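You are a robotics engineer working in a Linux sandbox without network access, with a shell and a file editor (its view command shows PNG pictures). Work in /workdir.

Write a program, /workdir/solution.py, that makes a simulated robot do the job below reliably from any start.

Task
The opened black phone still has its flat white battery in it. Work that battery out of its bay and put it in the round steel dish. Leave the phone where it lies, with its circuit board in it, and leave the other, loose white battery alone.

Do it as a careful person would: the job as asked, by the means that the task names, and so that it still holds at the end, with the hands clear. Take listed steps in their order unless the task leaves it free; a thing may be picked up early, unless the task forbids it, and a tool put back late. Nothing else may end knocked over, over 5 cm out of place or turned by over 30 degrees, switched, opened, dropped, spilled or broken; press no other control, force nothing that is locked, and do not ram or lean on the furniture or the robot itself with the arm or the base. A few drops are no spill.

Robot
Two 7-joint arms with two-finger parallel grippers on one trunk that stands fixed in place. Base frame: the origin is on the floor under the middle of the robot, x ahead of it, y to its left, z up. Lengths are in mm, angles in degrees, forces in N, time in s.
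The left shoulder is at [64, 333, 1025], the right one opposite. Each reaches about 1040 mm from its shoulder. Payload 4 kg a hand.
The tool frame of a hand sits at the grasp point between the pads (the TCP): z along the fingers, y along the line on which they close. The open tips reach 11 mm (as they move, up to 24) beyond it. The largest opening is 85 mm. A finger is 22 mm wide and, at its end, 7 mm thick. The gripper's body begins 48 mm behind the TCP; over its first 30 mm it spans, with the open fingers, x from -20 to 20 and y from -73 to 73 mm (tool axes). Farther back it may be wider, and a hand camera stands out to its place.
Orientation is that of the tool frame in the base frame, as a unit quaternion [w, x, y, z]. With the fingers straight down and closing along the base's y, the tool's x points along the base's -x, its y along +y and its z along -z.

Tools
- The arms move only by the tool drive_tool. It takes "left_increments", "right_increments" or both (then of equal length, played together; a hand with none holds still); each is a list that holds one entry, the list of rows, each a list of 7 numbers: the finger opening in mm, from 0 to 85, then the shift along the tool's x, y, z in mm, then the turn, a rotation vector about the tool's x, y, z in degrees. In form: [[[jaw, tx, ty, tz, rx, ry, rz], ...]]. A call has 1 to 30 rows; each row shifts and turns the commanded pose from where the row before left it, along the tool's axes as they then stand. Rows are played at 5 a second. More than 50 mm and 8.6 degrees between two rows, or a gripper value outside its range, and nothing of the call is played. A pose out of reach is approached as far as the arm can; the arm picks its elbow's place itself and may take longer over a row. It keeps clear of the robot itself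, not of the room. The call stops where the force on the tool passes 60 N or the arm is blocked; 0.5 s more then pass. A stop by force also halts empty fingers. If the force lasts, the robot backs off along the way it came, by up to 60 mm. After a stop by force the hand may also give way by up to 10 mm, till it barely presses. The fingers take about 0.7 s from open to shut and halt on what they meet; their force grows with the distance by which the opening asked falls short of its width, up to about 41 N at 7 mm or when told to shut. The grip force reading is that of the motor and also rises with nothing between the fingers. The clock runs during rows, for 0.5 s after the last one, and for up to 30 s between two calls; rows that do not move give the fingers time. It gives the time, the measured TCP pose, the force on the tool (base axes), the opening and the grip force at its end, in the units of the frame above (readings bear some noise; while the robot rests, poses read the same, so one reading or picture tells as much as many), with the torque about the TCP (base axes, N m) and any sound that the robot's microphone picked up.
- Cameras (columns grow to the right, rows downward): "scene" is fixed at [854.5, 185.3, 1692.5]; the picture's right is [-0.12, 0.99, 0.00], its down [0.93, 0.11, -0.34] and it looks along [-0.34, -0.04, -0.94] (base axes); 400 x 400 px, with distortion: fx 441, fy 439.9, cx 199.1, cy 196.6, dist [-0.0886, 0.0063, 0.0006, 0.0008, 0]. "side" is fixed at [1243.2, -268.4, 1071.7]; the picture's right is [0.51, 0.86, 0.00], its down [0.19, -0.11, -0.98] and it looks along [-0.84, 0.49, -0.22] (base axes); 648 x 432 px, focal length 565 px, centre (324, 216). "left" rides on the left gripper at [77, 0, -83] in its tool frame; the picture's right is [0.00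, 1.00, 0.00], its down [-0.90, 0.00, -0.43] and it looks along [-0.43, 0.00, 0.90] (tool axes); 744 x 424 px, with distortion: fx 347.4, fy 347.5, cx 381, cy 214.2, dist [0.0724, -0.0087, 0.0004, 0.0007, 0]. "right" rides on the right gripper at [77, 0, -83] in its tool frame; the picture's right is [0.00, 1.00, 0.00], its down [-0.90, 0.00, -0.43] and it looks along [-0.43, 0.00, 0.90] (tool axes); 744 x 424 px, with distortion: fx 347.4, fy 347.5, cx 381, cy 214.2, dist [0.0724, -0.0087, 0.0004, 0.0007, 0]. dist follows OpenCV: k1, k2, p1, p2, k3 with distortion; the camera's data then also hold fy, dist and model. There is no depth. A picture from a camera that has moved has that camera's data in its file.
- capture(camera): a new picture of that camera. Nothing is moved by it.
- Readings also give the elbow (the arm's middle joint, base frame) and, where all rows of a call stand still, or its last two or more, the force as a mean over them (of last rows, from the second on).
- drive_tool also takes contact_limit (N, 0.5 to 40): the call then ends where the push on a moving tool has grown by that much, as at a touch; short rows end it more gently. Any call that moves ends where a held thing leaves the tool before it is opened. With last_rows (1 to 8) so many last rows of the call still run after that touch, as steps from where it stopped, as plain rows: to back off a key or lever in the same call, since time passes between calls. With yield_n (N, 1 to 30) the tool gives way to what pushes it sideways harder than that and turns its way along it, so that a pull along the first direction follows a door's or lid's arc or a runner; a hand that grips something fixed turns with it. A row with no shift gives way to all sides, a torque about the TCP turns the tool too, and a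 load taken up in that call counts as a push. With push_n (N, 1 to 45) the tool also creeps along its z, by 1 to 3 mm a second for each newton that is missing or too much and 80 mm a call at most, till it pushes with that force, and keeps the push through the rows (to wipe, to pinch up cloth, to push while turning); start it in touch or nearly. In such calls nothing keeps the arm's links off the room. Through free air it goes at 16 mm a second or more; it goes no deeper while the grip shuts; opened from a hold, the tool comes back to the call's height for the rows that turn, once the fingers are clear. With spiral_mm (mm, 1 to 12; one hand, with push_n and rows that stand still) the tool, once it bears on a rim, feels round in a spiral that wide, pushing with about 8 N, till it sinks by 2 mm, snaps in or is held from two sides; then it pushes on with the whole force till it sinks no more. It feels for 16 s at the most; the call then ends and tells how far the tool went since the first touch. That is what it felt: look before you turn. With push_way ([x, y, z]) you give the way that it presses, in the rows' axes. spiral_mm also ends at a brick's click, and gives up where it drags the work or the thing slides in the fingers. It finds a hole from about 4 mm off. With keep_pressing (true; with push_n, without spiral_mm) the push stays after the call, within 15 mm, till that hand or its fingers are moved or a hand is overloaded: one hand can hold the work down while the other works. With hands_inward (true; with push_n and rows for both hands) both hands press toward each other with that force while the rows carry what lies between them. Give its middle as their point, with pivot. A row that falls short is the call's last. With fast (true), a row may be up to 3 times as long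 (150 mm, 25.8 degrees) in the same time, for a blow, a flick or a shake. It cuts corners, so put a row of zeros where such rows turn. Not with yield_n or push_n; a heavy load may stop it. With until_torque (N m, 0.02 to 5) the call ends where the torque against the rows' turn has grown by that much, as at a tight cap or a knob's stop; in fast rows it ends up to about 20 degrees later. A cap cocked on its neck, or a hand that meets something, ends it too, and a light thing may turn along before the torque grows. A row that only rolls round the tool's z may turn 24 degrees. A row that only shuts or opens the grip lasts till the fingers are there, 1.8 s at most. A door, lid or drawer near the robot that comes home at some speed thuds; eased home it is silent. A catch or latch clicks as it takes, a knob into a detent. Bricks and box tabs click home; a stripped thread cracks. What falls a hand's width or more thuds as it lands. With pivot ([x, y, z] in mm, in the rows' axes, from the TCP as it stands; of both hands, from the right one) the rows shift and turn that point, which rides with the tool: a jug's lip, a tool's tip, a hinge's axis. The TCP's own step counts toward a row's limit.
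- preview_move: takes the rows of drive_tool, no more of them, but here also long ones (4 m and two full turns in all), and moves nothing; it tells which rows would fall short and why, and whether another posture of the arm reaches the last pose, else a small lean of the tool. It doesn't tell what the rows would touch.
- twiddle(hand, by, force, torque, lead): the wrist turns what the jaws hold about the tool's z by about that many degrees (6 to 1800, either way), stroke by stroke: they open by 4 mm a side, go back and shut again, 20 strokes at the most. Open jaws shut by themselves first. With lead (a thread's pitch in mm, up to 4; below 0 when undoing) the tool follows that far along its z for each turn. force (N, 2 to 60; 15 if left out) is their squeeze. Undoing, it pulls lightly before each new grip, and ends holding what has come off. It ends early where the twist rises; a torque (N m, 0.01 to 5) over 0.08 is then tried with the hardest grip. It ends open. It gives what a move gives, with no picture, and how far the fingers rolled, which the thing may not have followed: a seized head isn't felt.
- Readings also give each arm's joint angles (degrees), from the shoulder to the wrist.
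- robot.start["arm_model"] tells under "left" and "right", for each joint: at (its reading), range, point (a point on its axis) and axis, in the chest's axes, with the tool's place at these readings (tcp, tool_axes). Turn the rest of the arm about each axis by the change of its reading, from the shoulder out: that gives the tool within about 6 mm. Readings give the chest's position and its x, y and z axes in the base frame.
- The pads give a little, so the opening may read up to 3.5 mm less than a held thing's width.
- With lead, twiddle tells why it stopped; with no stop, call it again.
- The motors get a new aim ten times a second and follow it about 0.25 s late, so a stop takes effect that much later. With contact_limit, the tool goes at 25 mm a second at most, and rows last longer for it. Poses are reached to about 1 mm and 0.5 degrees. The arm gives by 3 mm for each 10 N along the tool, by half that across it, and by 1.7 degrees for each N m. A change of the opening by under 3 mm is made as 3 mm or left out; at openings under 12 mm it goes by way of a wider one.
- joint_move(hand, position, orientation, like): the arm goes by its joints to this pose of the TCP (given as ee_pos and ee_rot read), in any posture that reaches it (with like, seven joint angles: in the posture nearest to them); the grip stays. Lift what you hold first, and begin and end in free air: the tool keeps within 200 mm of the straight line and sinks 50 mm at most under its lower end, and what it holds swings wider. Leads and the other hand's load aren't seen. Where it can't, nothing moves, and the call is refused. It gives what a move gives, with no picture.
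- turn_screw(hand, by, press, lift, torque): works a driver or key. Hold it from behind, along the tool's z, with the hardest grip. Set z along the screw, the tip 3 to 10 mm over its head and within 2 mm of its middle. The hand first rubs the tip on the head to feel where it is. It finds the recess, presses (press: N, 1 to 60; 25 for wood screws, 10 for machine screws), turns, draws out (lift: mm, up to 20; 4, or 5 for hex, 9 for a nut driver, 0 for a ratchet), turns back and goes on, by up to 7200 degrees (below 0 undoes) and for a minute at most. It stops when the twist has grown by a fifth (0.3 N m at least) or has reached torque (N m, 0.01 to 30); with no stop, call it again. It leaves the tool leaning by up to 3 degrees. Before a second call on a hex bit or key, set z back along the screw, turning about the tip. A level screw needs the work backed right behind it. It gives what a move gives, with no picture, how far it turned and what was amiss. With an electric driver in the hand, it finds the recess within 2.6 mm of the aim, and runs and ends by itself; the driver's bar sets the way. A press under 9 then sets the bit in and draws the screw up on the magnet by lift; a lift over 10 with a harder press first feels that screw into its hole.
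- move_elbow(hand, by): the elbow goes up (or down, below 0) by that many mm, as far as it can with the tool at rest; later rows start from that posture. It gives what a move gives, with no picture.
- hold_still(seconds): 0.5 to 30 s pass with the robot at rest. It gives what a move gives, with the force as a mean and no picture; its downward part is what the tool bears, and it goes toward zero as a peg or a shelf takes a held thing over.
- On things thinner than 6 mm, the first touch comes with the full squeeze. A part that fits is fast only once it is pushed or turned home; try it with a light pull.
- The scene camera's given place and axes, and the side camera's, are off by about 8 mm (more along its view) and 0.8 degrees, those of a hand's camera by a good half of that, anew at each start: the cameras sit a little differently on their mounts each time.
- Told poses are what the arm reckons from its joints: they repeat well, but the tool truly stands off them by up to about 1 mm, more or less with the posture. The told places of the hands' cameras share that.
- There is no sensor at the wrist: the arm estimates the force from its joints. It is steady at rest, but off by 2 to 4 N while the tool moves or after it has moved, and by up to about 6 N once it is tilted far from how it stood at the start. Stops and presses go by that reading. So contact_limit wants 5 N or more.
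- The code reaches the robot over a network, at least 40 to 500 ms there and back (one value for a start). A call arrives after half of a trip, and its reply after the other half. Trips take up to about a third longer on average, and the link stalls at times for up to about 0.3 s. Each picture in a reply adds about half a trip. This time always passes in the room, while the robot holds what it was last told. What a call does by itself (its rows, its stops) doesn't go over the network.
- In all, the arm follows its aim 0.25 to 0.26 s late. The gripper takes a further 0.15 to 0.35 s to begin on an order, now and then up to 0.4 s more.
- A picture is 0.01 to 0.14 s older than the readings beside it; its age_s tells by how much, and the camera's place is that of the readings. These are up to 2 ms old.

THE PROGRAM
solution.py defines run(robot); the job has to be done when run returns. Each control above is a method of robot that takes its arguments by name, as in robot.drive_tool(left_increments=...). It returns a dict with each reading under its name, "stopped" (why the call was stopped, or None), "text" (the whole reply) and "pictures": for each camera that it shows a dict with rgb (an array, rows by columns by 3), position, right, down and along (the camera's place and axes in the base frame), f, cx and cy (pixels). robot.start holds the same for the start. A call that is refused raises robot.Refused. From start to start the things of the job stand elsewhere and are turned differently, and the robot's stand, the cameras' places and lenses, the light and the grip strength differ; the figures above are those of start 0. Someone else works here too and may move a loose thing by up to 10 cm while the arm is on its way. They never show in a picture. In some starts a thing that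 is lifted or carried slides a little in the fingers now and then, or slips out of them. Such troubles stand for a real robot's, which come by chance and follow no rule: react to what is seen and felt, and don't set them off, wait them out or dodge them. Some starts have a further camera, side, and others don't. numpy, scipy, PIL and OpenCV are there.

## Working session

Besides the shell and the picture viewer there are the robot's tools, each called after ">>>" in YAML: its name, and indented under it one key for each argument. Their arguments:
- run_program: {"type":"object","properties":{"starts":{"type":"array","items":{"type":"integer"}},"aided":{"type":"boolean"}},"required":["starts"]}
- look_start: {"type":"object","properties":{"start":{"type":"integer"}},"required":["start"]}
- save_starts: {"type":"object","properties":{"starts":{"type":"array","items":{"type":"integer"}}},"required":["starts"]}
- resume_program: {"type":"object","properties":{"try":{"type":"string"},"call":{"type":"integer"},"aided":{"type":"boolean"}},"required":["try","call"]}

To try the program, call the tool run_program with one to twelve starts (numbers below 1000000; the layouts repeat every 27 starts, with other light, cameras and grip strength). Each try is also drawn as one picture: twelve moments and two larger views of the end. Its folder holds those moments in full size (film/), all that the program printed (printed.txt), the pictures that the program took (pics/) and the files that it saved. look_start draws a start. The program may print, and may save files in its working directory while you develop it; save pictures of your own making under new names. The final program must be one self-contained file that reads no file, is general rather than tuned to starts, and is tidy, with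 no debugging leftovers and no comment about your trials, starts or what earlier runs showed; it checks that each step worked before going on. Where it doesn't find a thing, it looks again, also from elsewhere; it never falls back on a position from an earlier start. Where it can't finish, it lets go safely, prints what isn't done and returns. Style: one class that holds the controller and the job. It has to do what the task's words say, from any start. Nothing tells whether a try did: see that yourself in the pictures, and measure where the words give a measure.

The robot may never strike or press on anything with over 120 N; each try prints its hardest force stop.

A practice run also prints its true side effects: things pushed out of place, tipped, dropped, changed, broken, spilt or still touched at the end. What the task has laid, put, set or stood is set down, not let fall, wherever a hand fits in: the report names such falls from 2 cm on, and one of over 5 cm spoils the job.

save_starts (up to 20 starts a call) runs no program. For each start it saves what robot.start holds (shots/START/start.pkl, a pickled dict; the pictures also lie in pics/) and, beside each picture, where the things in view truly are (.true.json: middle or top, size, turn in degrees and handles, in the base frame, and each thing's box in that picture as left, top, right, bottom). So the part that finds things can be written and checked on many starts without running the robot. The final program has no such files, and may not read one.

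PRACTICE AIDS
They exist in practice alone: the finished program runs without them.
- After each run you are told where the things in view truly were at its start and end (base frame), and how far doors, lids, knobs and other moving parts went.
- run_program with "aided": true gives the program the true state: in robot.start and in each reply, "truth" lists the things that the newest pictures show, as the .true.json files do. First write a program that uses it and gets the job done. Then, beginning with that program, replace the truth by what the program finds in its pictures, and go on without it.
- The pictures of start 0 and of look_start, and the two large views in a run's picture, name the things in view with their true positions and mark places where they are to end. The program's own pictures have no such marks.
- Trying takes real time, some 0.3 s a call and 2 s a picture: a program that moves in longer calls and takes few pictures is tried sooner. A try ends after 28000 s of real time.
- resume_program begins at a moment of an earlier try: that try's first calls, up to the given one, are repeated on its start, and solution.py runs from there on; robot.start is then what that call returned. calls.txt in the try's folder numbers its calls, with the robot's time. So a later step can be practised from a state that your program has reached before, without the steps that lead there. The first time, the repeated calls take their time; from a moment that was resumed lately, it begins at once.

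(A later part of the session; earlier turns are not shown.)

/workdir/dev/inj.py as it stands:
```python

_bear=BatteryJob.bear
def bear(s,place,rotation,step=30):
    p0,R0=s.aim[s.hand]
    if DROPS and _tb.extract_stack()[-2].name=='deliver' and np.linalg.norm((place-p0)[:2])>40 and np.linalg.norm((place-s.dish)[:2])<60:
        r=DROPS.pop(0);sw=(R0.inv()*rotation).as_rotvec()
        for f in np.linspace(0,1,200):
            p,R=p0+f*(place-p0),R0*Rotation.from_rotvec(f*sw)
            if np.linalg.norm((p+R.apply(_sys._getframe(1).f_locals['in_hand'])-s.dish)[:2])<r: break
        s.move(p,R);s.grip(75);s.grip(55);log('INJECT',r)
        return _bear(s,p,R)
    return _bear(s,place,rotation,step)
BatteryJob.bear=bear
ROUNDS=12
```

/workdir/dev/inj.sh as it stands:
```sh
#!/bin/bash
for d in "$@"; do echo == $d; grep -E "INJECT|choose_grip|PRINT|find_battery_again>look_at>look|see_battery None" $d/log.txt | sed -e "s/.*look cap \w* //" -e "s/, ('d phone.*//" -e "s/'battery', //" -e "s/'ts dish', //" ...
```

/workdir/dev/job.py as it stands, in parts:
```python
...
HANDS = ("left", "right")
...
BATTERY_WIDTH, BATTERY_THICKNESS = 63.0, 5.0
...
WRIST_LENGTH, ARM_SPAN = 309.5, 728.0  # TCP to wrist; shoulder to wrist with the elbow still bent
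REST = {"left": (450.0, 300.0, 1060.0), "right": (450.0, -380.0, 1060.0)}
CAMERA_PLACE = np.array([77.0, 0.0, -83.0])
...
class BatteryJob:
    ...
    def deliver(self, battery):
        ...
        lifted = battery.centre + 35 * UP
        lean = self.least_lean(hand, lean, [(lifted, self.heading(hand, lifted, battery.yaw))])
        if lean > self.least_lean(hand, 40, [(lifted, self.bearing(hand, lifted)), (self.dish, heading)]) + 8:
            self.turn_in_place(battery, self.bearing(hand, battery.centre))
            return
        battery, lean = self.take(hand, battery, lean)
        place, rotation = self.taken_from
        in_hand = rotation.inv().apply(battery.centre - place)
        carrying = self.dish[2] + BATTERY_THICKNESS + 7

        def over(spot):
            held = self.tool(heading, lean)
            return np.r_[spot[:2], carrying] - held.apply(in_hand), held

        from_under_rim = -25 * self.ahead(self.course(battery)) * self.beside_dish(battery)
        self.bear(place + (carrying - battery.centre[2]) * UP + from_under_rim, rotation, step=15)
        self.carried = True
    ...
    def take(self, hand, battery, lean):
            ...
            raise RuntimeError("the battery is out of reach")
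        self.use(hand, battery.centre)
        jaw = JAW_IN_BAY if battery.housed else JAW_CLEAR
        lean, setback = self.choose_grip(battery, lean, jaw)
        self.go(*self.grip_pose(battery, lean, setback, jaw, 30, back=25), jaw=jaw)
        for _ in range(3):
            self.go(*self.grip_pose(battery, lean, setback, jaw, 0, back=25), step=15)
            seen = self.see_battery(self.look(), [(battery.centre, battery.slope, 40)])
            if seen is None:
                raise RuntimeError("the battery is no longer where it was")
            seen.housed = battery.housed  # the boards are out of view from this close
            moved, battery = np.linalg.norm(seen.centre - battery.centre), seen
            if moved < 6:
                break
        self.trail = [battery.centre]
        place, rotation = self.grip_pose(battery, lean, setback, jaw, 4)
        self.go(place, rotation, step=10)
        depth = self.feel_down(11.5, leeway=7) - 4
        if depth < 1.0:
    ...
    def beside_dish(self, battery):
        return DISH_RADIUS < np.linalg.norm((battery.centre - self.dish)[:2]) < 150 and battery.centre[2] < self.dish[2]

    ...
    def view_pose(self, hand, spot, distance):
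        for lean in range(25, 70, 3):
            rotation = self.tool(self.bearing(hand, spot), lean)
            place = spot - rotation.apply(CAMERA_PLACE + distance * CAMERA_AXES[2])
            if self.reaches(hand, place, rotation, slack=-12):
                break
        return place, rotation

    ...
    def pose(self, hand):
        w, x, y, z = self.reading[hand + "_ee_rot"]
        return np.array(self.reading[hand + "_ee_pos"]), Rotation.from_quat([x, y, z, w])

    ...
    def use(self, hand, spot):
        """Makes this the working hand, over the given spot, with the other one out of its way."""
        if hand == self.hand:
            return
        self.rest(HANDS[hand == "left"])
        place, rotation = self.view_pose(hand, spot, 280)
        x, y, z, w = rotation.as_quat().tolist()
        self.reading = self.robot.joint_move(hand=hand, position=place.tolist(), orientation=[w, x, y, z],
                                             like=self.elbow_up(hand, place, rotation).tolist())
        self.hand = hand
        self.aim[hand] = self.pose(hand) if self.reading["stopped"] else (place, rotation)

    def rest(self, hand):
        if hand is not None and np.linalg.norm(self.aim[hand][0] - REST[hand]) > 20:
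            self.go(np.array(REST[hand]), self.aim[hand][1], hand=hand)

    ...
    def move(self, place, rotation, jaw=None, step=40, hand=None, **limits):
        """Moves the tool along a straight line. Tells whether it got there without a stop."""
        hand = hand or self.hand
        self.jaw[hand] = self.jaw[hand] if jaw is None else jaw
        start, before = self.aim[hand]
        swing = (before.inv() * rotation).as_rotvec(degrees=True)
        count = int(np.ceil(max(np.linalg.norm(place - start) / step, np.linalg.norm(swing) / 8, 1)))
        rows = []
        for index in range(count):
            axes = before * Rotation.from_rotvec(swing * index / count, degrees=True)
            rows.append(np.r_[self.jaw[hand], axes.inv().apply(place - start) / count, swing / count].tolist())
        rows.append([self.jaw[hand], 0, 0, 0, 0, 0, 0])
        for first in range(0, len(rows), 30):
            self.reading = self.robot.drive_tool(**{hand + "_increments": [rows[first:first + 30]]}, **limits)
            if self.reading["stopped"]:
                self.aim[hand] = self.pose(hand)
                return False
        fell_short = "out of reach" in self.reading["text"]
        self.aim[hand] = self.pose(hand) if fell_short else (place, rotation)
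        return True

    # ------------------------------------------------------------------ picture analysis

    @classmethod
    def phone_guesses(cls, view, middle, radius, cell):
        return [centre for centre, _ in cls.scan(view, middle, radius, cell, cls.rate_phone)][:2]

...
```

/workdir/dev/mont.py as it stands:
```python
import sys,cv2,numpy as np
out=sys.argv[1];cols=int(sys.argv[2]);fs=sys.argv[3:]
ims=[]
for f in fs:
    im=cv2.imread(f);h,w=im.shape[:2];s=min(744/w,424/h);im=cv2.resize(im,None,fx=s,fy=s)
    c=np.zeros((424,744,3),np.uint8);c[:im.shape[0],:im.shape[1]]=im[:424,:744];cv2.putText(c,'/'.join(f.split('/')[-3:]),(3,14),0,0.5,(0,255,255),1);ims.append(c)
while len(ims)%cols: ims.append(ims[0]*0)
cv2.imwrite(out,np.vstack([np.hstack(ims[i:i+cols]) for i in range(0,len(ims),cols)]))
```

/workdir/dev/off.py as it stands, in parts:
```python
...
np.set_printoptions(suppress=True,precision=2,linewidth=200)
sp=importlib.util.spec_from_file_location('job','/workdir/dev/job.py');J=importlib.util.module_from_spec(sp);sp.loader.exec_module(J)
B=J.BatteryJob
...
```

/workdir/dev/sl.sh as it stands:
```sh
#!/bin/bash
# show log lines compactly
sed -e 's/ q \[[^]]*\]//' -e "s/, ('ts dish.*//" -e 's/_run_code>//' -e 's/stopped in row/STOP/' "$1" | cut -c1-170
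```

View /workdir/runs/027_start1/film.png

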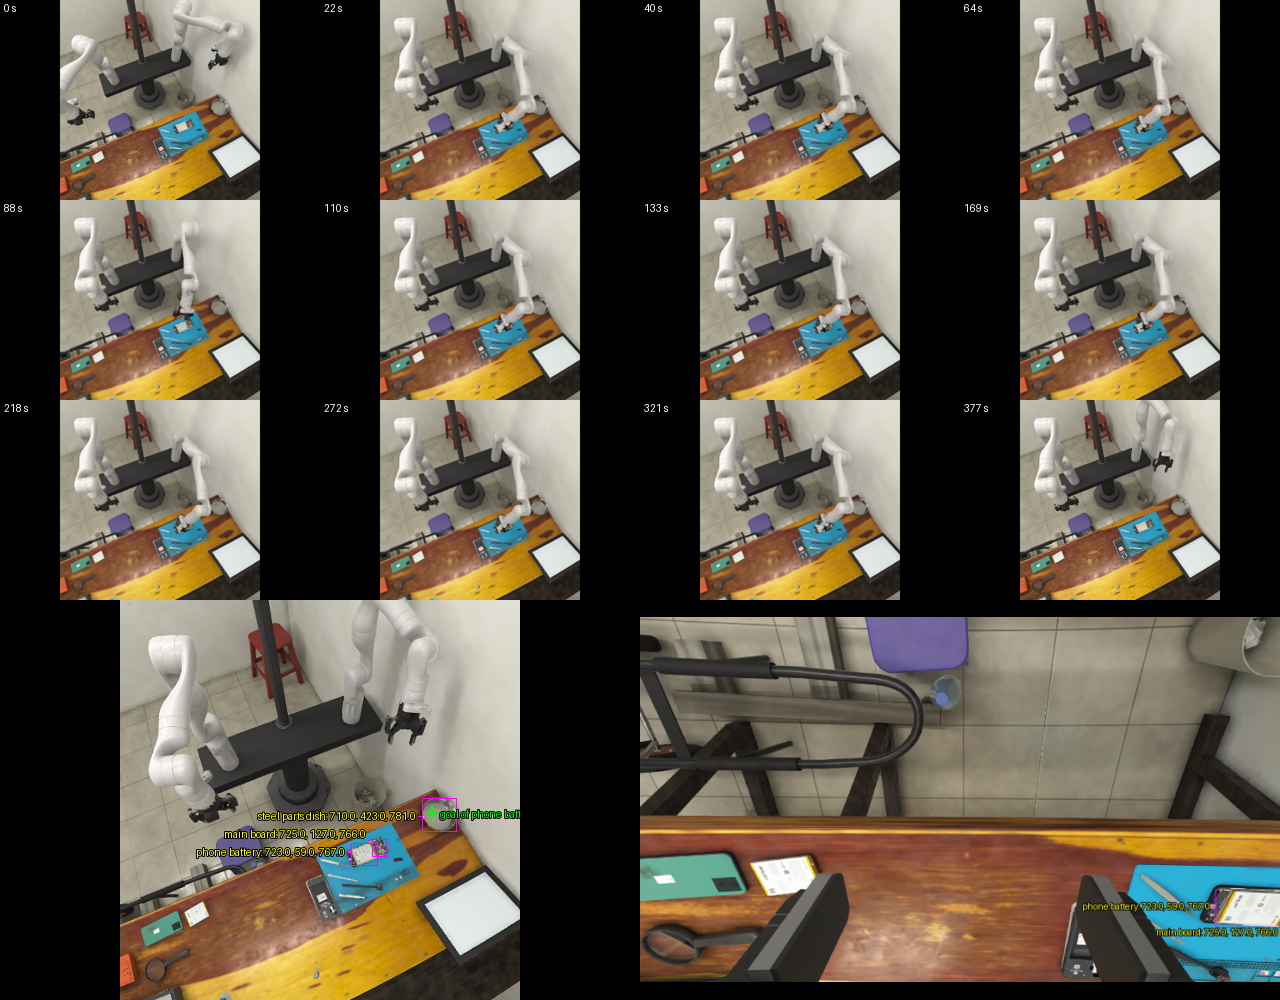

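```bash
cd /workdir && python - <<'E'
p='dev/job.py';s=open(p).read()
def rep(a,b):
    global s
    assert s.count(a)==1,(a,s.count(a));s=s.replace(a,b)
rep('''        """Makes this the working hand, over the given spot, with the other one out of its way."""
        if hand == self.hand:
            return
        self.rest(HANDS[hand == "left"])
        place, rotation = self.view_pose(hand, spot, 280)
''','''        """Makes this the working hand. It swings round in front of the robot, where there is room for that."""
        if hand == self.hand:
            return
        self.rest(HANDS[hand == "left"])
        self.rest(hand)
        place, rotation = self.view_pose(hand, np.clip(spot, [0, -250, 0], [800, 250, 1000]), 280)
''')
rep('''        self.aim[hand] = self.pose(hand) if self.reading["stopped"] else (place, rotation)
''','''        self.note_aim(hand, place, rotation)
''')
rep('''            if self.reading["stopped"]:
                self.aim[hand] = self.pose(hand)
                return False
        fell_short = "out of reach" in self.reading["text"]
        self.aim[hand] = self.pose(hand) if fell_short else (place, rotation)
        return True
''','''            if self.reading["stopped"]:
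                break
        self.note_aim(hand, place, rotation)
        return not self.reading["stopped"]

    def note_aim(self, hand, place, rotation):
        """Rows count from the commanded pose, which is the measured one where the tool did not arrive."""
        reached, turned = self.pose(hand)
        astray = np.linalg.norm(reached - place) > 4 or np.degrees((turned.inv() * rotation).magnitude()) > 2
        cut_short = self.reading["stopped"] or "out of reach" in self.reading["text"]
        self.aim[hand] = (reached, turned) if astray or cut_short else (place, rotation)
''')
rep('REST = {"left": (450.0, 300.0, 1060.0)','REST = {"left": (450.0, 270.0, 1060.0)')
rep('carrying = self.dish[2] + BATTERY_THICKNESS + 7','carrying = self.dish[2] + BATTERY_THICKNESS + 14')
open(p,'w').write(s)
E
(cat dev/job.py dev/wrap.py dev/inj.py; echo "DROPS=[145,110]") > solution.py
```

```text
(no output)
```

>>> run_program:
  starts: [1,26]
  aided: true

```text
start 1: the program ran to its end; ended at 263 s after 143 calls; force stops 0; side effects: battery was dropped, not set down; phone battery was let fall 5 cm into its place; picture: runs/028_start1/film.png
truly, at the start (base frame, mm): phone battery middle [723.0, 59.0, 767.0], turned -92.0 degrees; steel parts dish middle [710.0, 423.0, 781.0], turned 104.0 degrees; swollen battery middle [675.0, -649.0, 764.0], turned -82.0 degrees
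truly, at the end (base frame, mm): phone battery middle [717.0, 311.0, 762.0], turned 93.0 degrees; steel parts dish middle [710.0, 423.0, 781.0], turned 104.0 degrees; camera gasket middle [732.0, 218.0, 763.0], turned -58.0 degrees; board screw middle [722.0, 130.0, 764.0], turned -92.0 degrees; main board middle [725.0, 127.0, 766.0], turned -92.0 degrees
truly, parts that move: sprung arm of the tweezers turns from 4 (shut) to 0 (open) degrees: 4.2 at the start, 4.2 to 4.2 on the way, 4.2 at the end; screwdriver swivel cap turns from 0 (shut) to 360 (open) degrees: -0 at the start, -0 to -0 on the way, -0 at the end
Trying again: the battery slipped out.
Trying again: the battery slipped out.
Trying again: the battery is no longer where it was.
Trying again: the battery is no longer where it was.
Trying again: the battery is no longer where it was.
Trying again: the battery is no longer where it was.
Trying again: the battery is no longer where it was.
Trying again: the battery is no longer where it was.
Trying again: the battery is no longer where it was.
Trying again: the battery is no longer where it was.
Trying again: the battery is no longer where it was.
Not done: the battery is not known to be in the dish (too many tries).

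start 26: the program ran to its end; ended at 143 s after 81 calls; force stops 0; side effects: none; picture: runs/028_start26/film.png
truly, at the start (base frame, mm): phone battery middle [723.0, 71.0, 767.0], turned -92.0 degrees; steel parts dish middle [748.0, 427.0, 781.0], turned -83.0 degrees; sprung arm of the tweezers middle [706.0, -60.0, 767.0], turned to 4.2 degrees (shut 4.0, open 0.0); steel tweezers middle [708.0, -58.0, 763.0], turned 52.0 degrees; opened phone middle [723.0, 84.0, 765.0], turned -92.0 degrees; pry tool middle [776.0, -53.0, 763.0], turned -126.0 degrees; camera gasket middle [732.0, 230.0, 763.0], turned -58.0 degrees; main board middle [725.0, 139.0, 766.0], turned -92.0 degrees; repair mat middle [775.0, 62.0, 762.0], turned -90.0 degrees; back cover middle [811.0, -158.0, 761.0], turned -180.0 degrees
truly, at the end (base frame, mm): phone battery middle [749.0, 426.0, 776.0], turned 90.0 degrees; steel parts dish middle [748.0, 427.0, 781.0], turned -83.0 degrees; camera gasket middle [731.0, 230.0, 763.0], turned -58.0 degrees; main board middle [725.0, 139.0, 766.0], turned -92.0 degrees; opened phone middle [723.0, 84.0, 765.0], turned -92.0 degrees
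truly, parts that move: sprung arm of the tweezers turns from 4 (shut) to 0 (open) degrees: 4.2 at the start, 4.2 to 4.2 on the way, 4.2 at the end
Trying again: the battery slipped out.
Trying again: the battery slipped out.
The battery lies in the dish.
```

```bash
cd /workdir && dev/sl.sh runs/028_start1/log.txt | awk '/INJECT 110/{f=1} f' | sed -n 1,32p | cut -c1-170; ls runs/028_start1/pics | head -40
```

```text
INJECT 110
55 deliver>bear>bear l t 102.6 [715.6, 315.6, 837.5] F [-0.2, 1.4, -3.4] gap 54.8 0.1  
PRINT Trying again: the battery slipped out.
56 let_go>release>grip l t 104.2 [715.6, 315.6, 837.5] F [-0.2, 1.4, -3.3] gap 70.7 0.0  
57 find_battery_again>look_at l t 107.6 [682.7, 315.4, 881.5] F [0.2, 1.0, -1.2] gap 84.7 0.1  
58 find_battery_again>look_at>look cap left [('battery', [717.0, 311.0, 762.0], 93.0, 0)
      fit_rim [710.8 422.7 802.5] 0.6499999761581421
      see_battery (array([717.9, 313.6, 766.2]), array([92.8,  0.4, -0.2]), False)
59 _run_module_as_main>lies_in_dish l t 111.5 [685.2, 314.7, 877.8] F [0.5, 0.0, 1.0] gap 84.7 0.1  
60 lies_in_dish>look cap left [('battery', [717.0, 311.0, 762.0], 93.0, 0)
      see_battery (array([718.2, 313.8, 765.6]), array([92.9,  0.5, -0.1]), False)
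      plan_crossing (np.float64(93.73258006409168), array([719.6, 288.6, 802.5]), 20)
      choose_grip (20, 0)
61 deliver>take l t 116.6 [718.0, 307.3, 838.0] F [0.5, 1.5, -2.0] gap 70.7 0.0  
62 deliver>take l t 118.0 [717.8, 307.1, 808.0] F [-0.5, 0.7, -1.4] gap 70.7 0.0  
63 deliver>take>look cap left [('battery', [717.0, 311.0, 762.0], 93.0, 0)
      see_battery None
PRINT Trying again: the battery is no longer where it was.
64 let_go>release>grip l t 120.7 [717.9, 307.3, 808.3] F [-0.4, 0.7, -1.2] gap 70.7 0.1  
65 let_go>release l t 122.1 [718.3, 298.4, 835.0] F [0.0, 1.7, -3.2] gap 70.7 0.1  
66 find_battery_again>look_at l t 125.4 [685.6, 315.0, 878.5] F [0.0, -1.6, 0.2] gap 84.7 0.1  
67 find_battery_again>look_at>look cap left [('battery', [717.0, 311.0, 762.0], 93.0, 0)
      fit_rim [710.9 422.8 802.4] 0.6299999952316284
      see_battery (array([718.1, 313.7, 766.1]), array([92.8,  0.4, -0.1]), False)
68 _run_module_as_main>lies_in_dish l t 129.3 [685.8, 314.9, 878.2] F [0.2, -1.6, 0.2] gap 84.7 0.0  
69 lies_in_dish>look cap left [('battery', [717.0, 311.0, 762.0], 93.0, 0)
      see_battery (array([718.4, 313.6, 766.1]), array([92.7,  0.4, -0.1]), False)
      plan_crossing (np.float64(93.7562190210754), array([719.7, 288.7, 802.4]), 20)
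      choose_grip (20, 0)
70 deliver>take l t 134.4 [718.7, 307.6, 838.2] F [-0.4, 1.4, -1.6] gap 70.7 0.0  
71 deliver>take l t 135.7 [718.5, 307.9, 808.6] F [-1.2, 1.4, -2.5] gap 70.7 0.1  
72 deliver>take>look cap left [('battery', [717.0, 311.0, 762.0], 93.0, 0)
000_left.json
000_left.png
000_right.json
000_right.png
000_scene.json
000_scene.png
000_side.json
000_side.png
001_scene.json
001_scene.png
007_left.json
007_left.png
008_scene.json
008_scene.png
010_left.json
010_left.png
014_left.json
014_left.png
029_left.json
029_left.png
033_left.json
033_left.png
050_left.json
050_left.png
053_left.json
053_left.png
057_left.json
057_left.png
074_left.json
074_left.png
076_left.json
076_left.png
080_left.json
080_left.png
085_left.json
085_left.png
087_left.json
087_left.png
091_left.json
091_left.png
```

```bash
cd /workdir && python dev/mont.py view/a.png 2 runs/028_start1/pics/076_left.png runs/028_start1/pics/080_left.png; cat dev/off.py
```

```text
import sys,json,glob,importlib.util,numpy as np,cv2
from PIL import Image
from scipy.spatial.transform import Rotation
np.set_printoptions(suppress=True,precision=2,linewidth=200)
sp=importlib.util.spec_from_file_location('job','/workdir/dev/job.py');J=importlib.util.module_from_spec(sp);sp.loader.exec_module(J)
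B=J.BatteryJob
def pic(f):
    d=json.load(open(f[:-4]+'.json'));d={k:(np.array(v) if isinstance(v,list) else v) for k,v in d.items()}
    d['rgb']=np.array(Image.open(f).convert('RGB'));return d
def view(f,gap=85):
    p=pic(f);M=np.array([p['right'],p['down'],p['along']])
    R=Rotation.from_matrix(M.T@J.CAMERA_AXES);place=p['position']-R.apply(J.CAMERA_PLACE)
    m,s=B.fit_mount(p,gap) if gap else (np.zeros(6),0)
    return B.mounted(p,m,place,R)
```

View /workdir/view/a.png

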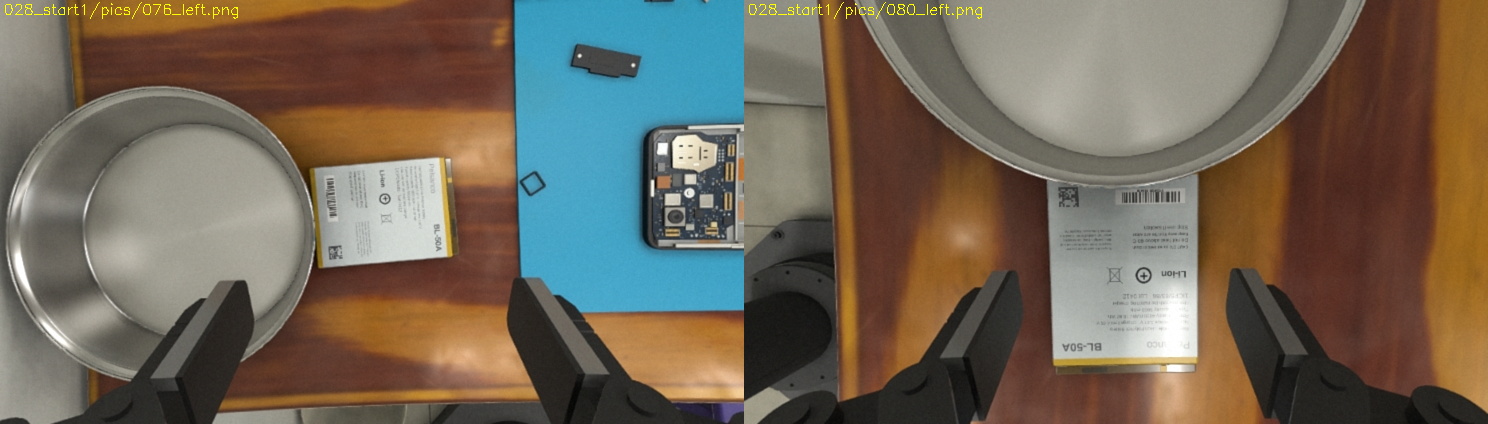

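```bash
cd /workdir && python - <<'E'
p='dev/job.py';s=open(p).read()
def rep(a,b):
    global s
    assert s.count(a)==1,(a,s.count(a));s=s.replace(a,b)
rep('''            if seen is None:
                raise RuntimeError("the battery is no longer where it was")
''','''            if seen is None and self.beside_dish(battery):
                break  # the rim hides one of its ends from here
            if seen is None:
                raise RuntimeError("the battery is no longer where it was")
''')
open(p,'w').write(s)
E
(cat dev/job.py dev/wrap.py dev/inj.py; echo "DROPS=[104,96,88,80,72,64,56];ROUNDS=20") > solution.py
```

```text
(no output)
```

>>> run_program:
  starts: [1,7,11]
  aided: true

```text
start 1: the program ran to its end; ended at 465 s after 259 calls; force stops 0; side effects: none; picture: runs/029_start1/film.png
truly, at the start (base frame, mm): phone battery middle [723.0, 59.0, 767.0], turned -92.0 degrees; steel parts dish middle [710.0, 423.0, 781.0], turned 104.0 degrees; swollen battery middle [675.0, -649.0, 764.0], turned -82.0 degrees
truly, at the end (base frame, mm): phone battery middle [711.0, 433.0, 776.0], turned 86.0 degrees; steel parts dish middle [709.0, 425.0, 781.0], turned 103.0 degrees; camera gasket middle [732.0, 218.0, 763.0], turned -58.0 degrees; main board middle [724.0, 128.0, 766.0], turned -91.0 degrees
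truly, parts that move: sprung arm of the tweezers turns from 4 (shut) to 0 (open) degrees: 4.2 at the start, 4.2 to 4.2 on the way, 4.2 at the end; screwdriver swivel cap turns from 0 (shut) to 360 (open) degrees: -0 at the start, -0 to -0 on the way, -0 at the end
Trying again: the battery slipped out.
Trying again: the battery slipped out.
Trying again: the battery slipped out.
Trying again: the battery slipped out.
Trying again: the battery slipped out.
Trying again: the battery slipped out.
Trying again: the battery slipped out.
Trying again: the battery slipped out.
Trying again: the battery slipped out.
Trying again: the battery slipped out.
Trying again: the battery slipped out.
The battery lies in the dish.

start 7: the program ran to its end; ended at 339 s after 214 calls; force stops 0; side effects: none; picture: runs/029_start7/film.png
truly, at the start (base frame, mm): phone battery middle [723.0, 19.0, 767.0], turned -92.0 degrees; steel parts dish middle [766.0, 362.0, 781.0], turned 88.0 degrees; sprung arm of the tweezers middle [706.0, -112.0, 767.0], turned to 4.2 degrees (shut 4.0, open 0.0); steel tweezers middle [708.0, -110.0, 763.0], turned 52.0 degrees; opened phone middle [723.0, 32.0, 765.0], turned -92.0 degrees; pry tool middle [776.0, -105.0, 763.0], turned -126.0 degrees; main board middle [725.0, 87.0, 766.0], turned -92.0 degrees; repair mat middle [775.0, 10.0, 762.0], turned -90.0 degrees; screwdriver swivel cap middle [834.0, -140.0, 770.0], turned to -0.0 degrees (shut 0.0, open 360.0); back cover middle [811.0, -210.0, 761.0], turned -180.0 degrees; cleaning brush middle [838.0, -48.0, 772.0], turned -118.0 degrees; inner frame middle [815.0, -207.0, 766.0], turned 179.0 degrees; precision screwdriver middle [864.0, -88.0, 770.0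], turned -120.0 degrees; camera gasket middle [732.0, 178.0, 763.0], turned -58.0 degrees; speaker cover middle [803.0, 135.0, 763.0], turned -104.0 degrees; fingerprint sensor middle [839.0, 104.0, 763.0], turned -94.0 degrees
truly, at the end (base frame, mm): phone battery middle [770.0, 369.0, 776.0], turned 79.0 degrees; steel parts dish middle [767.0, 363.0, 781.0], turned 89.0 degrees; camera gasket middle [731.0, 175.0, 763.0], turned -57.0 degrees; main board middle [725.0, 87.0, 766.0], turned -92.0 degrees
truly, parts that move: sprung arm of the tweezers turns from 4 (shut) to 0 (open) degrees: 4.2 at the start, 4.2 to 4.2 on the way, 4.2 at the end; screwdriver swivel cap turns from 0 (shut) to 360 (open) degrees: -0 at the start, -0 to -0 on the way, -0 at the end
Trying again: the battery slipped out.
Trying again: the battery slipped out.
Trying again: the battery slipped out.
Trying again: the battery slipped out.
Trying again: the battery slipped out.
Trying again: the battery slipped out.
Trying again: the battery slipped out.
The battery lies in the dish.

start 11: the program ran to its end; ended at 274 s after 171 calls; force stops 0; side effects: none; picture: runs/029_start11/film.png
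truly, at the start (base frame, mm): phone battery middle [773.0, -123.0, 767.0], turned -92.0 degrees; steel parts dish middle [801.0, 221.0, 781.0], turned -57.0 degrees
truly, at the end (base frame, mm): phone battery middle [774.0, 307.0, 776.0], turned -107.0 degrees; steel parts dish middle [773.0, 305.0, 781.0], turned -55.0 degrees; steel tweezers middle [758.0, -252.0, 763.0], turned 52.0 degrees; sprung arm of the tweezers middle [756.0, -254.0, 767.0], turned to 4.2 degrees (shut 4.0, open 0.0)
truly, parts that move: sprung arm of the tweezers turns from 4 (shut) to 0 (open) degrees: 4.2 at the start, 4.2 to 4.2 on the way, 4.2 at the end; screwdriver swivel cap turns from 0 (shut) to 360 (open) degrees: -0 at the start, -0 to -0 on the way, -0 at the end
Trying again: the battery slipped out.
Trying again: the battery slipped out.
Trying again: the battery slipped out.
Trying again: the battery slipped out.
Trying again: the battery slipped out.
Trying again: the battery slipped out.
Trying again: the battery slipped out.
The battery lies in the dish.
```

```bash
cd /workdir && dev/inj.sh runs/029* | grep -v "choose_grip (2[0-9], 0)" | head -90
```

```text
== runs/029_start1
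      choose_grip (18, 0)
[([724, 60, 767], -92, 0), ([710, 423, 781], 104, 0)
      choose_grip (18, 0)
[([721, 59, 769], -21, 0), ([710, 423, 781], 104, 0)
INJECT 104
[([715, 312, 784], 92, 29), ([710, 423, 781], 104, 0)
[([715, 274, 762], 92, 0), ([710, 423, 781], 104, 0)
[([713, 256, 764], 93, 3), ([710, 423, 781], 104, 0)
INJECT 96
[([710, 307, 762], 96, 0), ([710, 423, 781], 104, 0)
[([711, 285, 762], 96, 0), ([710, 423, 781], 104, 0)
INJECT 88
[([706, 316, 785], 91, 31), ([710, 423, 781], 104, 0)
[([707, 279, 762], 91, 0), ([710, 423, 781], 104, 0)
INJECT 80
[([715, 313, 784], 93, 30), ([710, 423, 781], 104, 0)
[([718, 275, 762], 94, 0), ([710, 423, 781], 104, 0)
INJECT 72
[([706, 273, 763], 96, 1), ([710, 423, 781], 104, 0)
[([706, 246, 764], 96, 2), ([710, 423, 781], 104, 0)
INJECT 64
[([709, 355, 804], 89, 0), ([710, 423, 781], 104, 0)
INJECT 56
[([708, 397, 791], 85, 20), ([710, 423, 781], 104, 0)
[([711, 433, 776], 86, 0), ([709, 425, 781], 103, 0)
PRINT The battery lies in the dish.
max elbow y: 381
== runs/029_start11
      choose_grip (18, 0)
[([775, -125, 769], 158, 0), ([801, 221, 781], -57, 0)
INJECT 104
[([745, 125, 762], -121, 0), ([773, 305, 781], -55, 0)
INJECT 96
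[([754, 136, 762], -123, 0), ([773, 305, 781], -55, 0)
INJECT 88
[([760, 144, 762], -119, 0), ([773, 305, 781], -55, 0)
INJECT 80
[([764, 153, 762], -118, 0), ([773, 305, 781], -55, 0)
INJECT 72
[([768, 160, 762], -118, 0), ([773, 305, 781], -55, 0)
INJECT 64
[([772, 165, 762], -117, 0), ([773, 305, 781], -55, 0)
INJECT 56
[([762, 270, 793], -107, 22), ([773, 305, 781], -55, 0)
[([774, 307, 776], -107, 0), ([773, 305, 781], -55, 0)
PRINT The battery lies in the dish.
max elbow y: 386
== runs/029_start7
      choose_grip (18, 0)
[([721, 17, 769], -22, 0), ([766, 362, 781], 88, 0)
INJECT 104
[([758, 243, 762], 75, 0), ([766, 362, 781], 88, 0)
INJECT 96
[([745, 252, 783], 77, 29), ([766, 362, 781], 88, 0)
[([737, 214, 764], 77, 3), ([766, 362, 781], 88, 0)
INJECT 88
[([749, 250, 762], 77, 0), ([766, 362, 781], 88, 0)
INJECT 80
[([751, 248, 762], 75, 0), ([766, 362, 781], 88, 0)
INJECT 72
[([759, 252, 784], 87, 30), ([766, 362, 781], 88, 0)
[([756, 214, 764], 87, 3), ([766, 362, 781], 88, 0)
      choose_grip (18, 0)
[([753, 216, 763], -9, 2), ([766, 362, 781], 88, 0)
INJECT 64
[([751, 292, 804], 79, 0), ([766, 362, 781], 88, 0)
INJECT 56
[([761, 334, 792], 79, 20), ([766, 362, 781], 88, 0)
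[([770, 369, 776], 79, 0), ([767, 363, 781], 89, 0)
PRINT The battery lies in the dish.
max elbow y: 362
```

```bash
cd /workdir && cat dev/job.py dev/wrap.py > solution.py
```

```text
(no output)
```

>>> run_program:
  starts: [12,13,14,15,16,17,18,21,22,23,24,106]

```text
start 12: the program ran to its end; ended at 75 s after 45 calls; force stops 0; side effects: phone battery was let fall 2 cm into its place; picture: runs/030_start12/film.png
truly, at the start (base frame, mm): phone battery middle [688.0, -16.0, 767.0], turned -92.0 degrees; steel parts dish middle [706.0, 305.0, 781.0], turned -79.0 degrees; swollen battery middle [725.0, -649.0, 764.0], turned -82.0 degrees; glued back cover middle [725.0, -800.0, 768.0], turned -86.0 degrees; customer phone middle [725.0, -800.0, 764.0], turned -86.0 degrees
truly, at the end (base frame, mm): phone battery middle [713.0, 302.0, 776.0], turned 87.0 degrees; steel parts dish middle [706.0, 305.0, 781.0], turned -79.0 degrees; camera gasket middle [697.0, 143.0, 763.0], turned -58.0 degrees; steel tweezers middle [673.0, -145.0, 763.0], turned 52.0 degrees; sprung arm of the tweezers middle [671.0, -148.0, 767.0], turned to 4.2 degrees (shut 4.0, open 0.0); board screw middle [687.0, 55.0, 764.0], turned -92.0 degrees; main board middle [690.0, 52.0, 766.0], turned -92.0 degrees
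truly, parts that move: sprung arm of the tweezers turns from 4 (shut) to 0 (open) degrees: 4.2 at the start, 4.2 to 4.2 on the way, 4.2 at the end; screwdriver swivel cap turns from 0 (shut) to 360 (open) degrees: -0 at the start, -0 to -0 on the way, -0 at the end
Trying again: the battery slipped out over the dish.
The battery lies in the dish.

start 13: the program ran to its end; ended at 132 s after 63 calls; force stops 0; side effects: none; picture: runs/030_start13/film.png
truly, at the start (base frame, mm): phone battery middle [773.0, -166.0, 767.0], turned -92.0 degrees; steel parts dish middle [890.0, 294.0, 781.0], turned 143.0 degrees
truly, at the end (base frame, mm): phone battery middle [892.0, 295.0, 776.0], turned -147.0 degrees; steel parts dish middle [890.0, 294.0, 781.0], turned 143.0 degrees; steel tweezers middle [758.0, -295.0, 763.0], turned 52.0 degrees; sprung arm of the tweezers middle [756.0, -298.0, 767.0], turned to 4.2 degrees (shut 4.0, open 0.0)
truly, parts that move: sprung arm of the tweezers turns from 4 (shut) to 0 (open) degrees: 4.2 at the start, 4.2 to 4.2 on the way, 4.2 at the end; screwdriver swivel cap turns from 0 (shut) to 360 (open) degrees: -0 at the start, -0 to -0 on the way, -0 at the end
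The battery lies in the dish.

start 14: the program ran to its end; ended at 93 s after 48 calls; force stops 0; side effects: none; picture: runs/030_start14/film.png
truly, at the start (base frame, mm): phone battery middle [773.0, -183.0, 767.0], turned -92.0 degrees; steel parts dish middle [748.0, 130.0, 781.0], turned -11.0 degrees; sprung arm of the tweezers middle [756.0, -314.0, 767.0], turned to 4.2 degrees (shut 4.0, open 0.0); steel tweezers middle [757.0, -312.0, 763.0], turned 52.0 degrees; opened phone middle [773.0, -170.0, 765.0], turned -92.0 degrees; main board middle [775.0, -115.0, 766.0], turned -92.0 degrees
truly, at the end (base frame, mm): phone battery middle [749.0, 131.0, 776.0], turned -117.0 degrees; steel parts dish middle [748.0, 130.0, 781.0], turned -11.0 degrees; steel tweezers middle [757.0, -312.0, 763.0], turned 52.0 degrees; sprung arm of the tweezers middle [756.0, -314.0, 767.0], turned to 4.2 degrees (shut 4.0, open 0.0)
truly, parts that move: sprung arm of the tweezers turns from 4 (shut) to 0 (open) degrees: 4.2 at the start, 4.2 to 4.2 on the way, 4.2 at the end; screwdriver swivel cap turns from 0 (shut) to 360 (open) degrees: -0 at the start, -0 to -0 on the way, -0 at the end
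The battery lies in the dish.

start 15: the program ran to its end; ended at 123 s after 60 calls; force stops 0; side effects: phone was to be left alone; picture: runs/030_start15/film.png
truly, at the start (base frame, mm): phone battery middle [723.0, -141.0, 767.0], turned -92.0 degrees; steel parts dish middle [761.0, 204.0, 781.0], turned -92.0 degrees; opened phone middle [723.0, -128.0, 765.0], turned -92.0 degrees; sprung arm of the tweezers middle [706.0, -272.0, 767.0], turned to 4.2 degrees (shut 4.0, open 0.0); steel tweezers middle [707.0, -270.0, 763.0], turned 52.0 degrees; main board middle [725.0, -73.0, 766.0], turned -92.0 degrees
truly, at the end (base frame, mm): phone battery middle [762.0, 206.0, 776.0], turned -114.0 degrees; steel parts dish middle [761.0, 204.0, 781.0], turned -92.0 degrees; steel tweezers middle [707.0, -270.0, 763.0], turned 52.0 degrees; sprung arm of the tweezers middle [706.0, -272.0, 767.0], turned to 4.2 degrees (shut 4.0, open 0.0)
truly, parts that move: sprung arm of the tweezers turns from 4 (shut) to 0 (open) degrees: 4.2 at the start, 4.2 to 4.2 on the way, 4.2 at the end; screwdriver swivel cap turns from 0 (shut) to 360 (open) degrees: -0 at the start, -0 to -0 on the way, -0 at the end
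Trying again: the fingers did not get hold of the battery.
The battery lies in the dish.

start 16: the program ran to its end; ended at 103 s after 48 calls; force stops 0; side effects: none; picture: runs/030_start16/film.png
truly, at the start (base frame, mm): phone battery middle [723.0, -184.0, 767.0], turned -92.0 degrees; steel parts dish middle [742.0, 242.0, 781.0], turned -85.0 degrees
truly, at the end (base frame, mm): phone battery middle [743.0, 244.0, 776.0], turned -101.0 degrees; steel parts dish middle [742.0, 242.0, 781.0], turned -85.0 degrees; steel tweezers middle [707.0, -313.0, 763.0], turned 52.0 degrees; sprung arm of the tweezers middle [706.0, -315.0, 767.0], turned to 4.2 degrees (shut 4.0, open 0.0); pry tool middle [776.0, -308.0, 763.0], turned -126.0 degrees
truly, parts that move: sprung arm of the tweezers turns from 4 (shut) to 0 (open) degrees: 4.2 at the start, 4.2 to 4.2 on the way, 4.2 at the end; screwdriver swivel cap turns from 0 (shut) to 360 (open) degrees: -0 at the start, -0 to -0 on the way, -0 at the end
The battery lies in the dish.

start 17: the program ran to its end; ended at 129 s after 60 calls; force stops 0; side effects: none; picture: runs/030_start17/film.png
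truly, at the start (base frame, mm): phone battery middle [723.0, -198.0, 767.0], turned -92.0 degrees; steel parts dish middle [757.0, 141.0, 781.0], turned -15.0 degrees; sprung arm of the tweezers middle [706.0, -329.0, 767.0], turned to 4.2 degrees (shut 4.0, open 0.0); steel tweezers middle [708.0, -327.0, 763.0], turned 52.0 degrees; opened phone middle [723.0, -185.0, 765.0], turned -92.0 degrees; main board middle [725.0, -129.0, 766.0], turned -92.0 degrees; pry tool middle [776.0, -322.0, 763.0], turned -126.0 degrees; repair mat middle [775.0, -207.0, 762.0], turned -90.0 degrees; camera gasket middle [732.0, -39.0, 763.0], turned -58.0 degrees; cleaning brush middle [838.0, -265.0, 772.0], turned -118.0 degrees; screwdriver swivel cap middle [834.0, -357.0, 770.0], turned to -0.0 degrees (shut 0.0, open 360.0); speaker cover middle [803.0, -82.0, 763.0], turned -104.0 degrees; precision screwdriver middle [864.0, -304.0, 770.0], turned -120.0 degrees; back cover middle [811.0, -427.0, 761.0], turned -179.0 degrees; inner frame middle [815.0, -424.0, 766.0], turned 179.0 degrees; fingerprint sensor middle [839.0, -113.0, 763.0], turned -94.0 degrees
truly, at the end (base frame, mm): phone battery middle [759.0, 144.0, 776.0], turned -123.0 degrees; steel parts dish middle [757.0, 141.0, 781.0], turned -15.0 degrees; steel tweezers middle [708.0, -327.0, 763.0], turned 52.0 degrees; sprung arm of the tweezers middle [706.0, -329.0, 767.0], turned to 4.2 degrees (shut 4.0, open 0.0); pry tool middle [776.0, -322.0, 763.0], turned -126.0 degrees; opened phone middle [723.0, -184.0, 765.0], turned -92.0 degrees
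truly, parts that move: sprung arm of the tweezers turns from 4 (shut) to 0 (open) degrees: 4.2 at the start, 4.2 to 4.2 on the way, 4.2 at the end; screwdriver swivel cap turns from 0 (shut) to 360 (open) degrees: -0 at the start, -0 to -0 on the way, -0 at the end
Trying again: the battery slipped out.
The battery lies in the dish.

start 18: the program ran to its end; ended at 96 s after 44 calls; force stops 0; side effects: phone battery was let fall 4 cm into its place; picture: runs/030_start18/film.png
truly, at the start (base frame, mm): phone battery middle [673.0, -139.0, 767.0], turned -92.0 degrees; steel parts dish middle [704.0, 350.0, 781.0], turned 81.0 degrees; opened phone middle [673.0, -126.0, 765.0], turned -92.0 degrees; sprung arm of the tweezers middle [656.0, -270.0, 767.0], turned to 4.2 degrees (shut 4.0, open 0.0); steel tweezers middle [657.0, -268.0, 763.0], turned 52.0 degrees; main board middle [675.0, -71.0, 766.0], turned -92.0 degrees; repair mat middle [725.0, -148.0, 762.0], turned -90.0 degrees; pry tool middle [726.0, -263.0, 763.0], turned -126.0 degrees; camera gasket middle [682.0, 20.0, 763.0], turned -58.0 degrees; cleaning brush middle [788.0, -206.0, 772.0], turned -118.0 degrees; speaker cover middle [753.0, -23.0, 763.0], turned -104.0 degrees; screwdriver swivel cap middle [784.0, -298.0, 770.0], turned to -0.0 degrees (shut 0.0, open 360.0); fingerprint sensor middle [789.0, -54.0, 763.0], turned -94.0 degrees; precision screwdriver middle [814.0, -246.0, 770.0], turned -120.0 degrees; inner frame middle [765.0, -365.0, 766.0], turned 179.0 degrees; back cover middle [761.0, -368.0, 761.0], turned -180.0 degrees
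truly, at the end (base frame, mm): phone battery middle [703.0, 352.0, 776.0], turned -93.0 degrees; steel parts dish middle [704.0, 350.0, 781.0], turned 81.0 degrees; steel tweezers middle [657.0, -268.0, 763.0], turned 52.0 degrees; sprung arm of the tweezers middle [655.0, -270.0, 767.0], turned to 4.2 degrees (shut 4.0, open 0.0); pry tool middle [726.0, -263.0, 763.0], turned -126.0 degrees; back cover middle [761.0, -368.0, 761.0], turned -180.0 degrees; inner frame middle [765.0, -365.0, 766.0], turned 179.0 degrees; swollen battery middle [625.0, -649.0, 764.0], turned -82.0 degrees; opened phone middle [673.0, -125.0, 765.0], turned -92.0 degrees
truly, parts that move: sprung arm of the tweezers turns from 4 (shut) to 0 (open) degrees: 4.2 at the start, 4.2 to 4.2 on the way, 4.2 at the end; screwdriver swivel cap turns from 0 (shut) to 360 (open) degrees: -0 at the start, -0 to -0 on the way, -0 at the end; picture frame strut turns from -88 (shut) to 0 (open) degrees: 0 at the start, 0 to 0 on the way, 0 at the end
Trying again: the battery slipped out.
The battery lies in the dish.

start 21: the program ran to its end; ended at 113 s after 48 calls; force stops 0; side effects: none; picture: runs/030_start21/film.png
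truly, at the start (base frame, mm): phone battery middle [723.0, -86.0, 767.0], turned -92.0 degrees; steel parts dish middle [872.0, 205.0, 781.0], turned -85.0 degrees; sprung arm of the tweezers middle [706.0, -217.0, 767.0], turned to 4.2 degrees (shut 4.0, open 0.0); steel tweezers middle [707.0, -215.0, 763.0], turned 52.0 degrees; opened phone middle [723.0, -73.0, 765.0], turned -92.0 degrees; pry tool middle [776.0, -210.0, 763.0], turned -126.0 degrees; main board middle [725.0, -18.0, 766.0], turned -92.0 degrees; repair mat middle [775.0, -95.0, 762.0], turned -90.0 degrees; camera gasket middle [732.0, 73.0, 763.0], turned -58.0 degrees; screwdriver swivel cap middle [834.0, -245.0, 770.0], turned to -0.0 degrees (shut 0.0, open 360.0); back cover middle [811.0, -315.0, 761.0], turned -180.0 degrees; inner frame middle [815.0, -312.0, 766.0], turned 179.0 degrees; cleaning brush middle [838.0, -153.0, 772.0], turned -118.0 degrees; precision screwdriver middle [864.0, -193.0, 770.0], turned -120.0 degrees
truly, at the end (base frame, mm): phone battery middle [875.0, 206.0, 776.0], turned -163.0 degrees; steel parts dish middle [872.0, 205.0, 781.0], turned -85.0 degrees; steel tweezers middle [707.0, -215.0, 763.0], turned 52.0 degrees; sprung arm of the tweezers middle [706.0, -217.0, 767.0], turned to 4.2 degrees (shut 4.0, open 0.0); swollen battery middle [675.0, -599.0, 764.0], turned -82.0 degrees
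truly, parts that move: sprung arm of the tweezers turns from 4 (shut) to 0 (open) degrees: 4.2 at the start, 4.2 to 4.2 on the way, 4.2 at the end; screwdriver swivel cap turns from 0 (shut) to 360 (open) degrees: -0 at the start, -0 to -0 on the way, -0 at the end
The battery lies in the dish.

start 22: the program ran to its end; ended at 98 s after 56 calls; force stops 0; side effects: none; picture: runs/030_start22/film.png
truly, at the start (base frame, mm): phone battery middle [652.0, -16.0, 767.0], turned -92.0 degrees; steel parts dish middle [667.0, 258.0, 781.0], turned 54.0 degrees; sprung arm of the tweezers middle [635.0, -147.0, 767.0], turned to 4.2 degrees (shut 4.0, open 0.0); steel tweezers middle [637.0, -145.0, 763.0], turned 52.0 degrees; camera gasket middle [661.0, 143.0, 763.0], turned -58.0 degrees; opened phone middle [652.0, -3.0, 765.0], turned -92.0 degrees; pry tool middle [705.0, -140.0, 763.0], turned -126.0 degrees
truly, at the end (base frame, mm): phone battery middle [666.0, 256.0, 776.0], turned 87.0 degrees; steel parts dish middle [667.0, 258.0, 781.0], turned 54.0 degrees; camera gasket middle [661.0, 143.0, 763.0], turned -58.0 degrees; steel tweezers middle [637.0, -145.0, 763.0], turned 52.0 degrees; sprung arm of the tweezers middle [635.0, -148.0, 767.0], turned to 4.2 degrees (shut 4.0, open 0.0); board screw middle [652.0, 54.0, 764.0], turned -92.0 degrees; main board middle [655.0, 52.0, 766.0], turned -92.0 degrees; back cover middle [740.0, -245.0, 761.0], turned -180.0 degrees; inner frame middle [744.0, -242.0, 766.0], turned 179.0 degrees; speaker cover middle [732.0, 100.0, 763.0], turned -104.0 degrees
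truly, parts that move: sprung arm of the tweezers turns from 4 (shut) to 0 (open) degrees: 4.2 at the start, 4.2 to 4.2 on the way, 4.2 at the end; screwdriver swivel cap turns from 0 (shut) to 360 (open) degrees: -0 at the start, -0 to -0 on the way, -0 at the end
Trying again: the battery slipped out.
The battery lies in the dish.

start 23: the program ran to its end; ended at 116 s after 55 calls; force stops 0; side effects: none; picture: runs/030_start23/film.png
truly, at the start (base frame, mm): phone battery middle [638.0, -16.0, 767.0], turned -92.0 degrees; steel parts dish middle [749.0, 381.0, 781.0], turned 97.0 degrees; sprung arm of the tweezers middle [621.0, -147.0, 767.0], turned to 4.2 degrees (shut 4.0, open 0.0); steel tweezers middle [623.0, -145.0, 763.0], turned 52.0 degrees; opened phone middle [638.0, -3.0, 765.0], turned -92.0 degrees; main board middle [640.0, 52.0, 766.0], turned -92.0 degrees; pry tool middle [691.0, -140.0, 763.0], turned -126.0 degrees; repair mat middle [690.0, -25.0, 762.0], turned -90.0 degrees; screwdriver swivel cap middle [749.0, -175.0, 770.0], turned to -0.0 degrees (shut 0.0, open 360.0); cleaning brush middle [753.0, -83.0, 772.0], turned -118.0 degrees; camera gasket middle [647.0, 143.0, 763.0], turned -58.0 degrees; inner frame middle [730.0, -242.0, 766.0], turned 179.0 degrees; back cover middle [726.0, -245.0, 761.0], turned -180.0 degrees
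truly, at the end (base frame, mm): phone battery middle [749.0, 379.0, 776.0], turned 75.0 degrees; steel parts dish middle [749.0, 381.0, 781.0], turned 97.0 degrees; steel tweezers middle [623.0, -145.0, 763.0], turned 52.0 degrees; sprung arm of the tweezers middle [621.0, -147.0, 767.0], turned to 4.2 degrees (shut 4.0, open 0.0); main board middle [640.0, 52.0, 766.0], turned -91.0 degrees; back cover middle [726.0, -245.0, 761.0], turned -180.0 degrees; inner frame middle [730.0, -242.0, 766.0], turned 179.0 degrees; speaker cover middle [718.0, 100.0, 763.0], turned -104.0 degrees; opened phone middle [639.0, -3.0, 765.0], turned -91.0 degrees; pry tool middle [691.0, -140.0, 763.0], turned -126.0 degrees
truly, parts that move: sprung arm of the tweezers turns from 4 (shut) to 0 (open) degrees: 4.2 at the start, 4.2 to 4.2 on the way, 4.2 at the end; screwdriver swivel cap turns from 0 (shut) to 360 (open) degrees: -0 at the start, -0 to -0 on the way, -0 at the end
Trying again: the battery slipped out.
The battery lies in the dish.

start 24: the program ran to its end; ended at 78 s after 44 calls; force stops 0; side effects: none; picture: runs/030_start24/film.png
truly, at the start (base frame, mm): phone battery middle [723.0, 32.0, 767.0], turned -92.0 degrees; steel parts dish middle [755.0, 391.0, 781.0], turned -157.0 degrees; sprung arm of the tweezers middle [706.0, -99.0, 767.0], turned to 4.2 degrees (shut 4.0, open 0.0); steel tweezers middle [708.0, -97.0, 763.0], turned 52.0 degrees; opened phone middle [723.0, 45.0, 765.0], turned -92.0 degrees; pry tool middle [776.0, -92.0, 763.0], turned -126.0 degrees; main board middle [725.0, 100.0, 766.0], turned -92.0 degrees; repair mat middle [775.0, 23.0, 762.0], turned -90.0 degrees
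truly, at the end (base frame, mm): phone battery middle [756.0, 389.0, 776.0], turned 85.0 degrees; steel parts dish middle [755.0, 391.0, 781.0], turned -157.0 degrees; camera gasket middle [732.0, 191.0, 763.0], turned -58.0 degrees; main board middle [725.0, 101.0, 766.0], turned -92.0 degrees
truly, parts that move: sprung arm of the tweezers turns from 4 (shut) to 0 (open) degrees: 4.2 at the start, 4.2 to 4.2 on the way, 4.2 at the end
The battery lies in the dish.

start 106: the program ran to its end; ended at 128 s after 60 calls; force stops 0; side effects: none; picture: runs/030_start106/film.png
truly, at the start (base frame, mm): phone battery middle [673.0, -183.0, 767.0], turned -92.0 degrees; steel parts dish middle [941.0, 60.0, 781.0], turned 92.0 degrees; sprung arm of the tweezers middle [656.0, -314.0, 767.0], turned to 4.2 degrees (shut 4.0, open 0.0); steel tweezers middle [657.0, -312.0, 763.0], turned 52.0 degrees; opened phone middle [673.0, -170.0, 765.0], turned -92.0 degrees; main board middle [675.0, -115.0, 766.0], turned -92.0 degrees; pry tool middle [726.0, -307.0, 763.0], turned -126.0 degrees; repair mat middle [725.0, -192.0, 762.0], turned -90.0 degrees; camera gasket middle [682.0, -24.0, 763.0], turned -58.0 degrees; screwdriver swivel cap middle [784.0, -342.0, 770.0], turned to -0.0 degrees (shut 0.0, open 360.0); cleaning brush middle [788.0, -250.0, 772.0], turned -118.0 degrees; back cover middle [761.0, -412.0, 761.0], turned -180.0 degrees; precision screwdriver middle [814.0, -290.0, 770.0], turned -120.0 degrees; inner frame middle [765.0, -409.0, 766.0], turned 179.0 degrees; speaker cover middle [753.0, -67.0, 763.0], turned -104.0 degrees; fingerprint sensor middle [789.0, -98.0, 763.0], turned -94.0 degrees
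truly, at the end (base frame, mm): phone battery middle [944.0, 60.0, 776.0], turned 179.0 degrees; steel parts dish middle [941.0, 60.0, 781.0], turned 92.0 degrees; sprung arm of the tweezers middle [656.0, -314.0, 767.0], turned to 4.2 degrees (shut 4.0, open 0.0); steel tweezers middle [657.0, -312.0, 763.0], turned 52.0 degrees; pry tool middle [726.0, -307.0, 763.0], turned -126.0 degrees; opened phone middle [674.0, -169.0, 765.0], turned -91.0 degrees; back cover middle [761.0, -412.0, 761.0], turned -180.0 degrees; inner frame middle [765.0, -409.0, 766.0], turned 179.0 degrees; swollen battery middle [625.0, -649.0, 764.0], turned -82.0 degrees; screwdriver swivel cap middle [784.0, -342.0, 770.0], turned to -0.0 degrees (shut 0.0, open 360.0)
truly, parts that move: sprung arm of the tweezers turns from 4 (shut) to 0 (open) degrees: 4.2 at the start, 4.2 to 4.2 on the way, 4.2 at the end; screwdriver swivel cap turns from 0 (shut) to 360 (open) degrees: -0 at the start, -0 to -0 on the way, -0 at the end
Trying again: the battery slipped out.
The battery lies in the dish.
```

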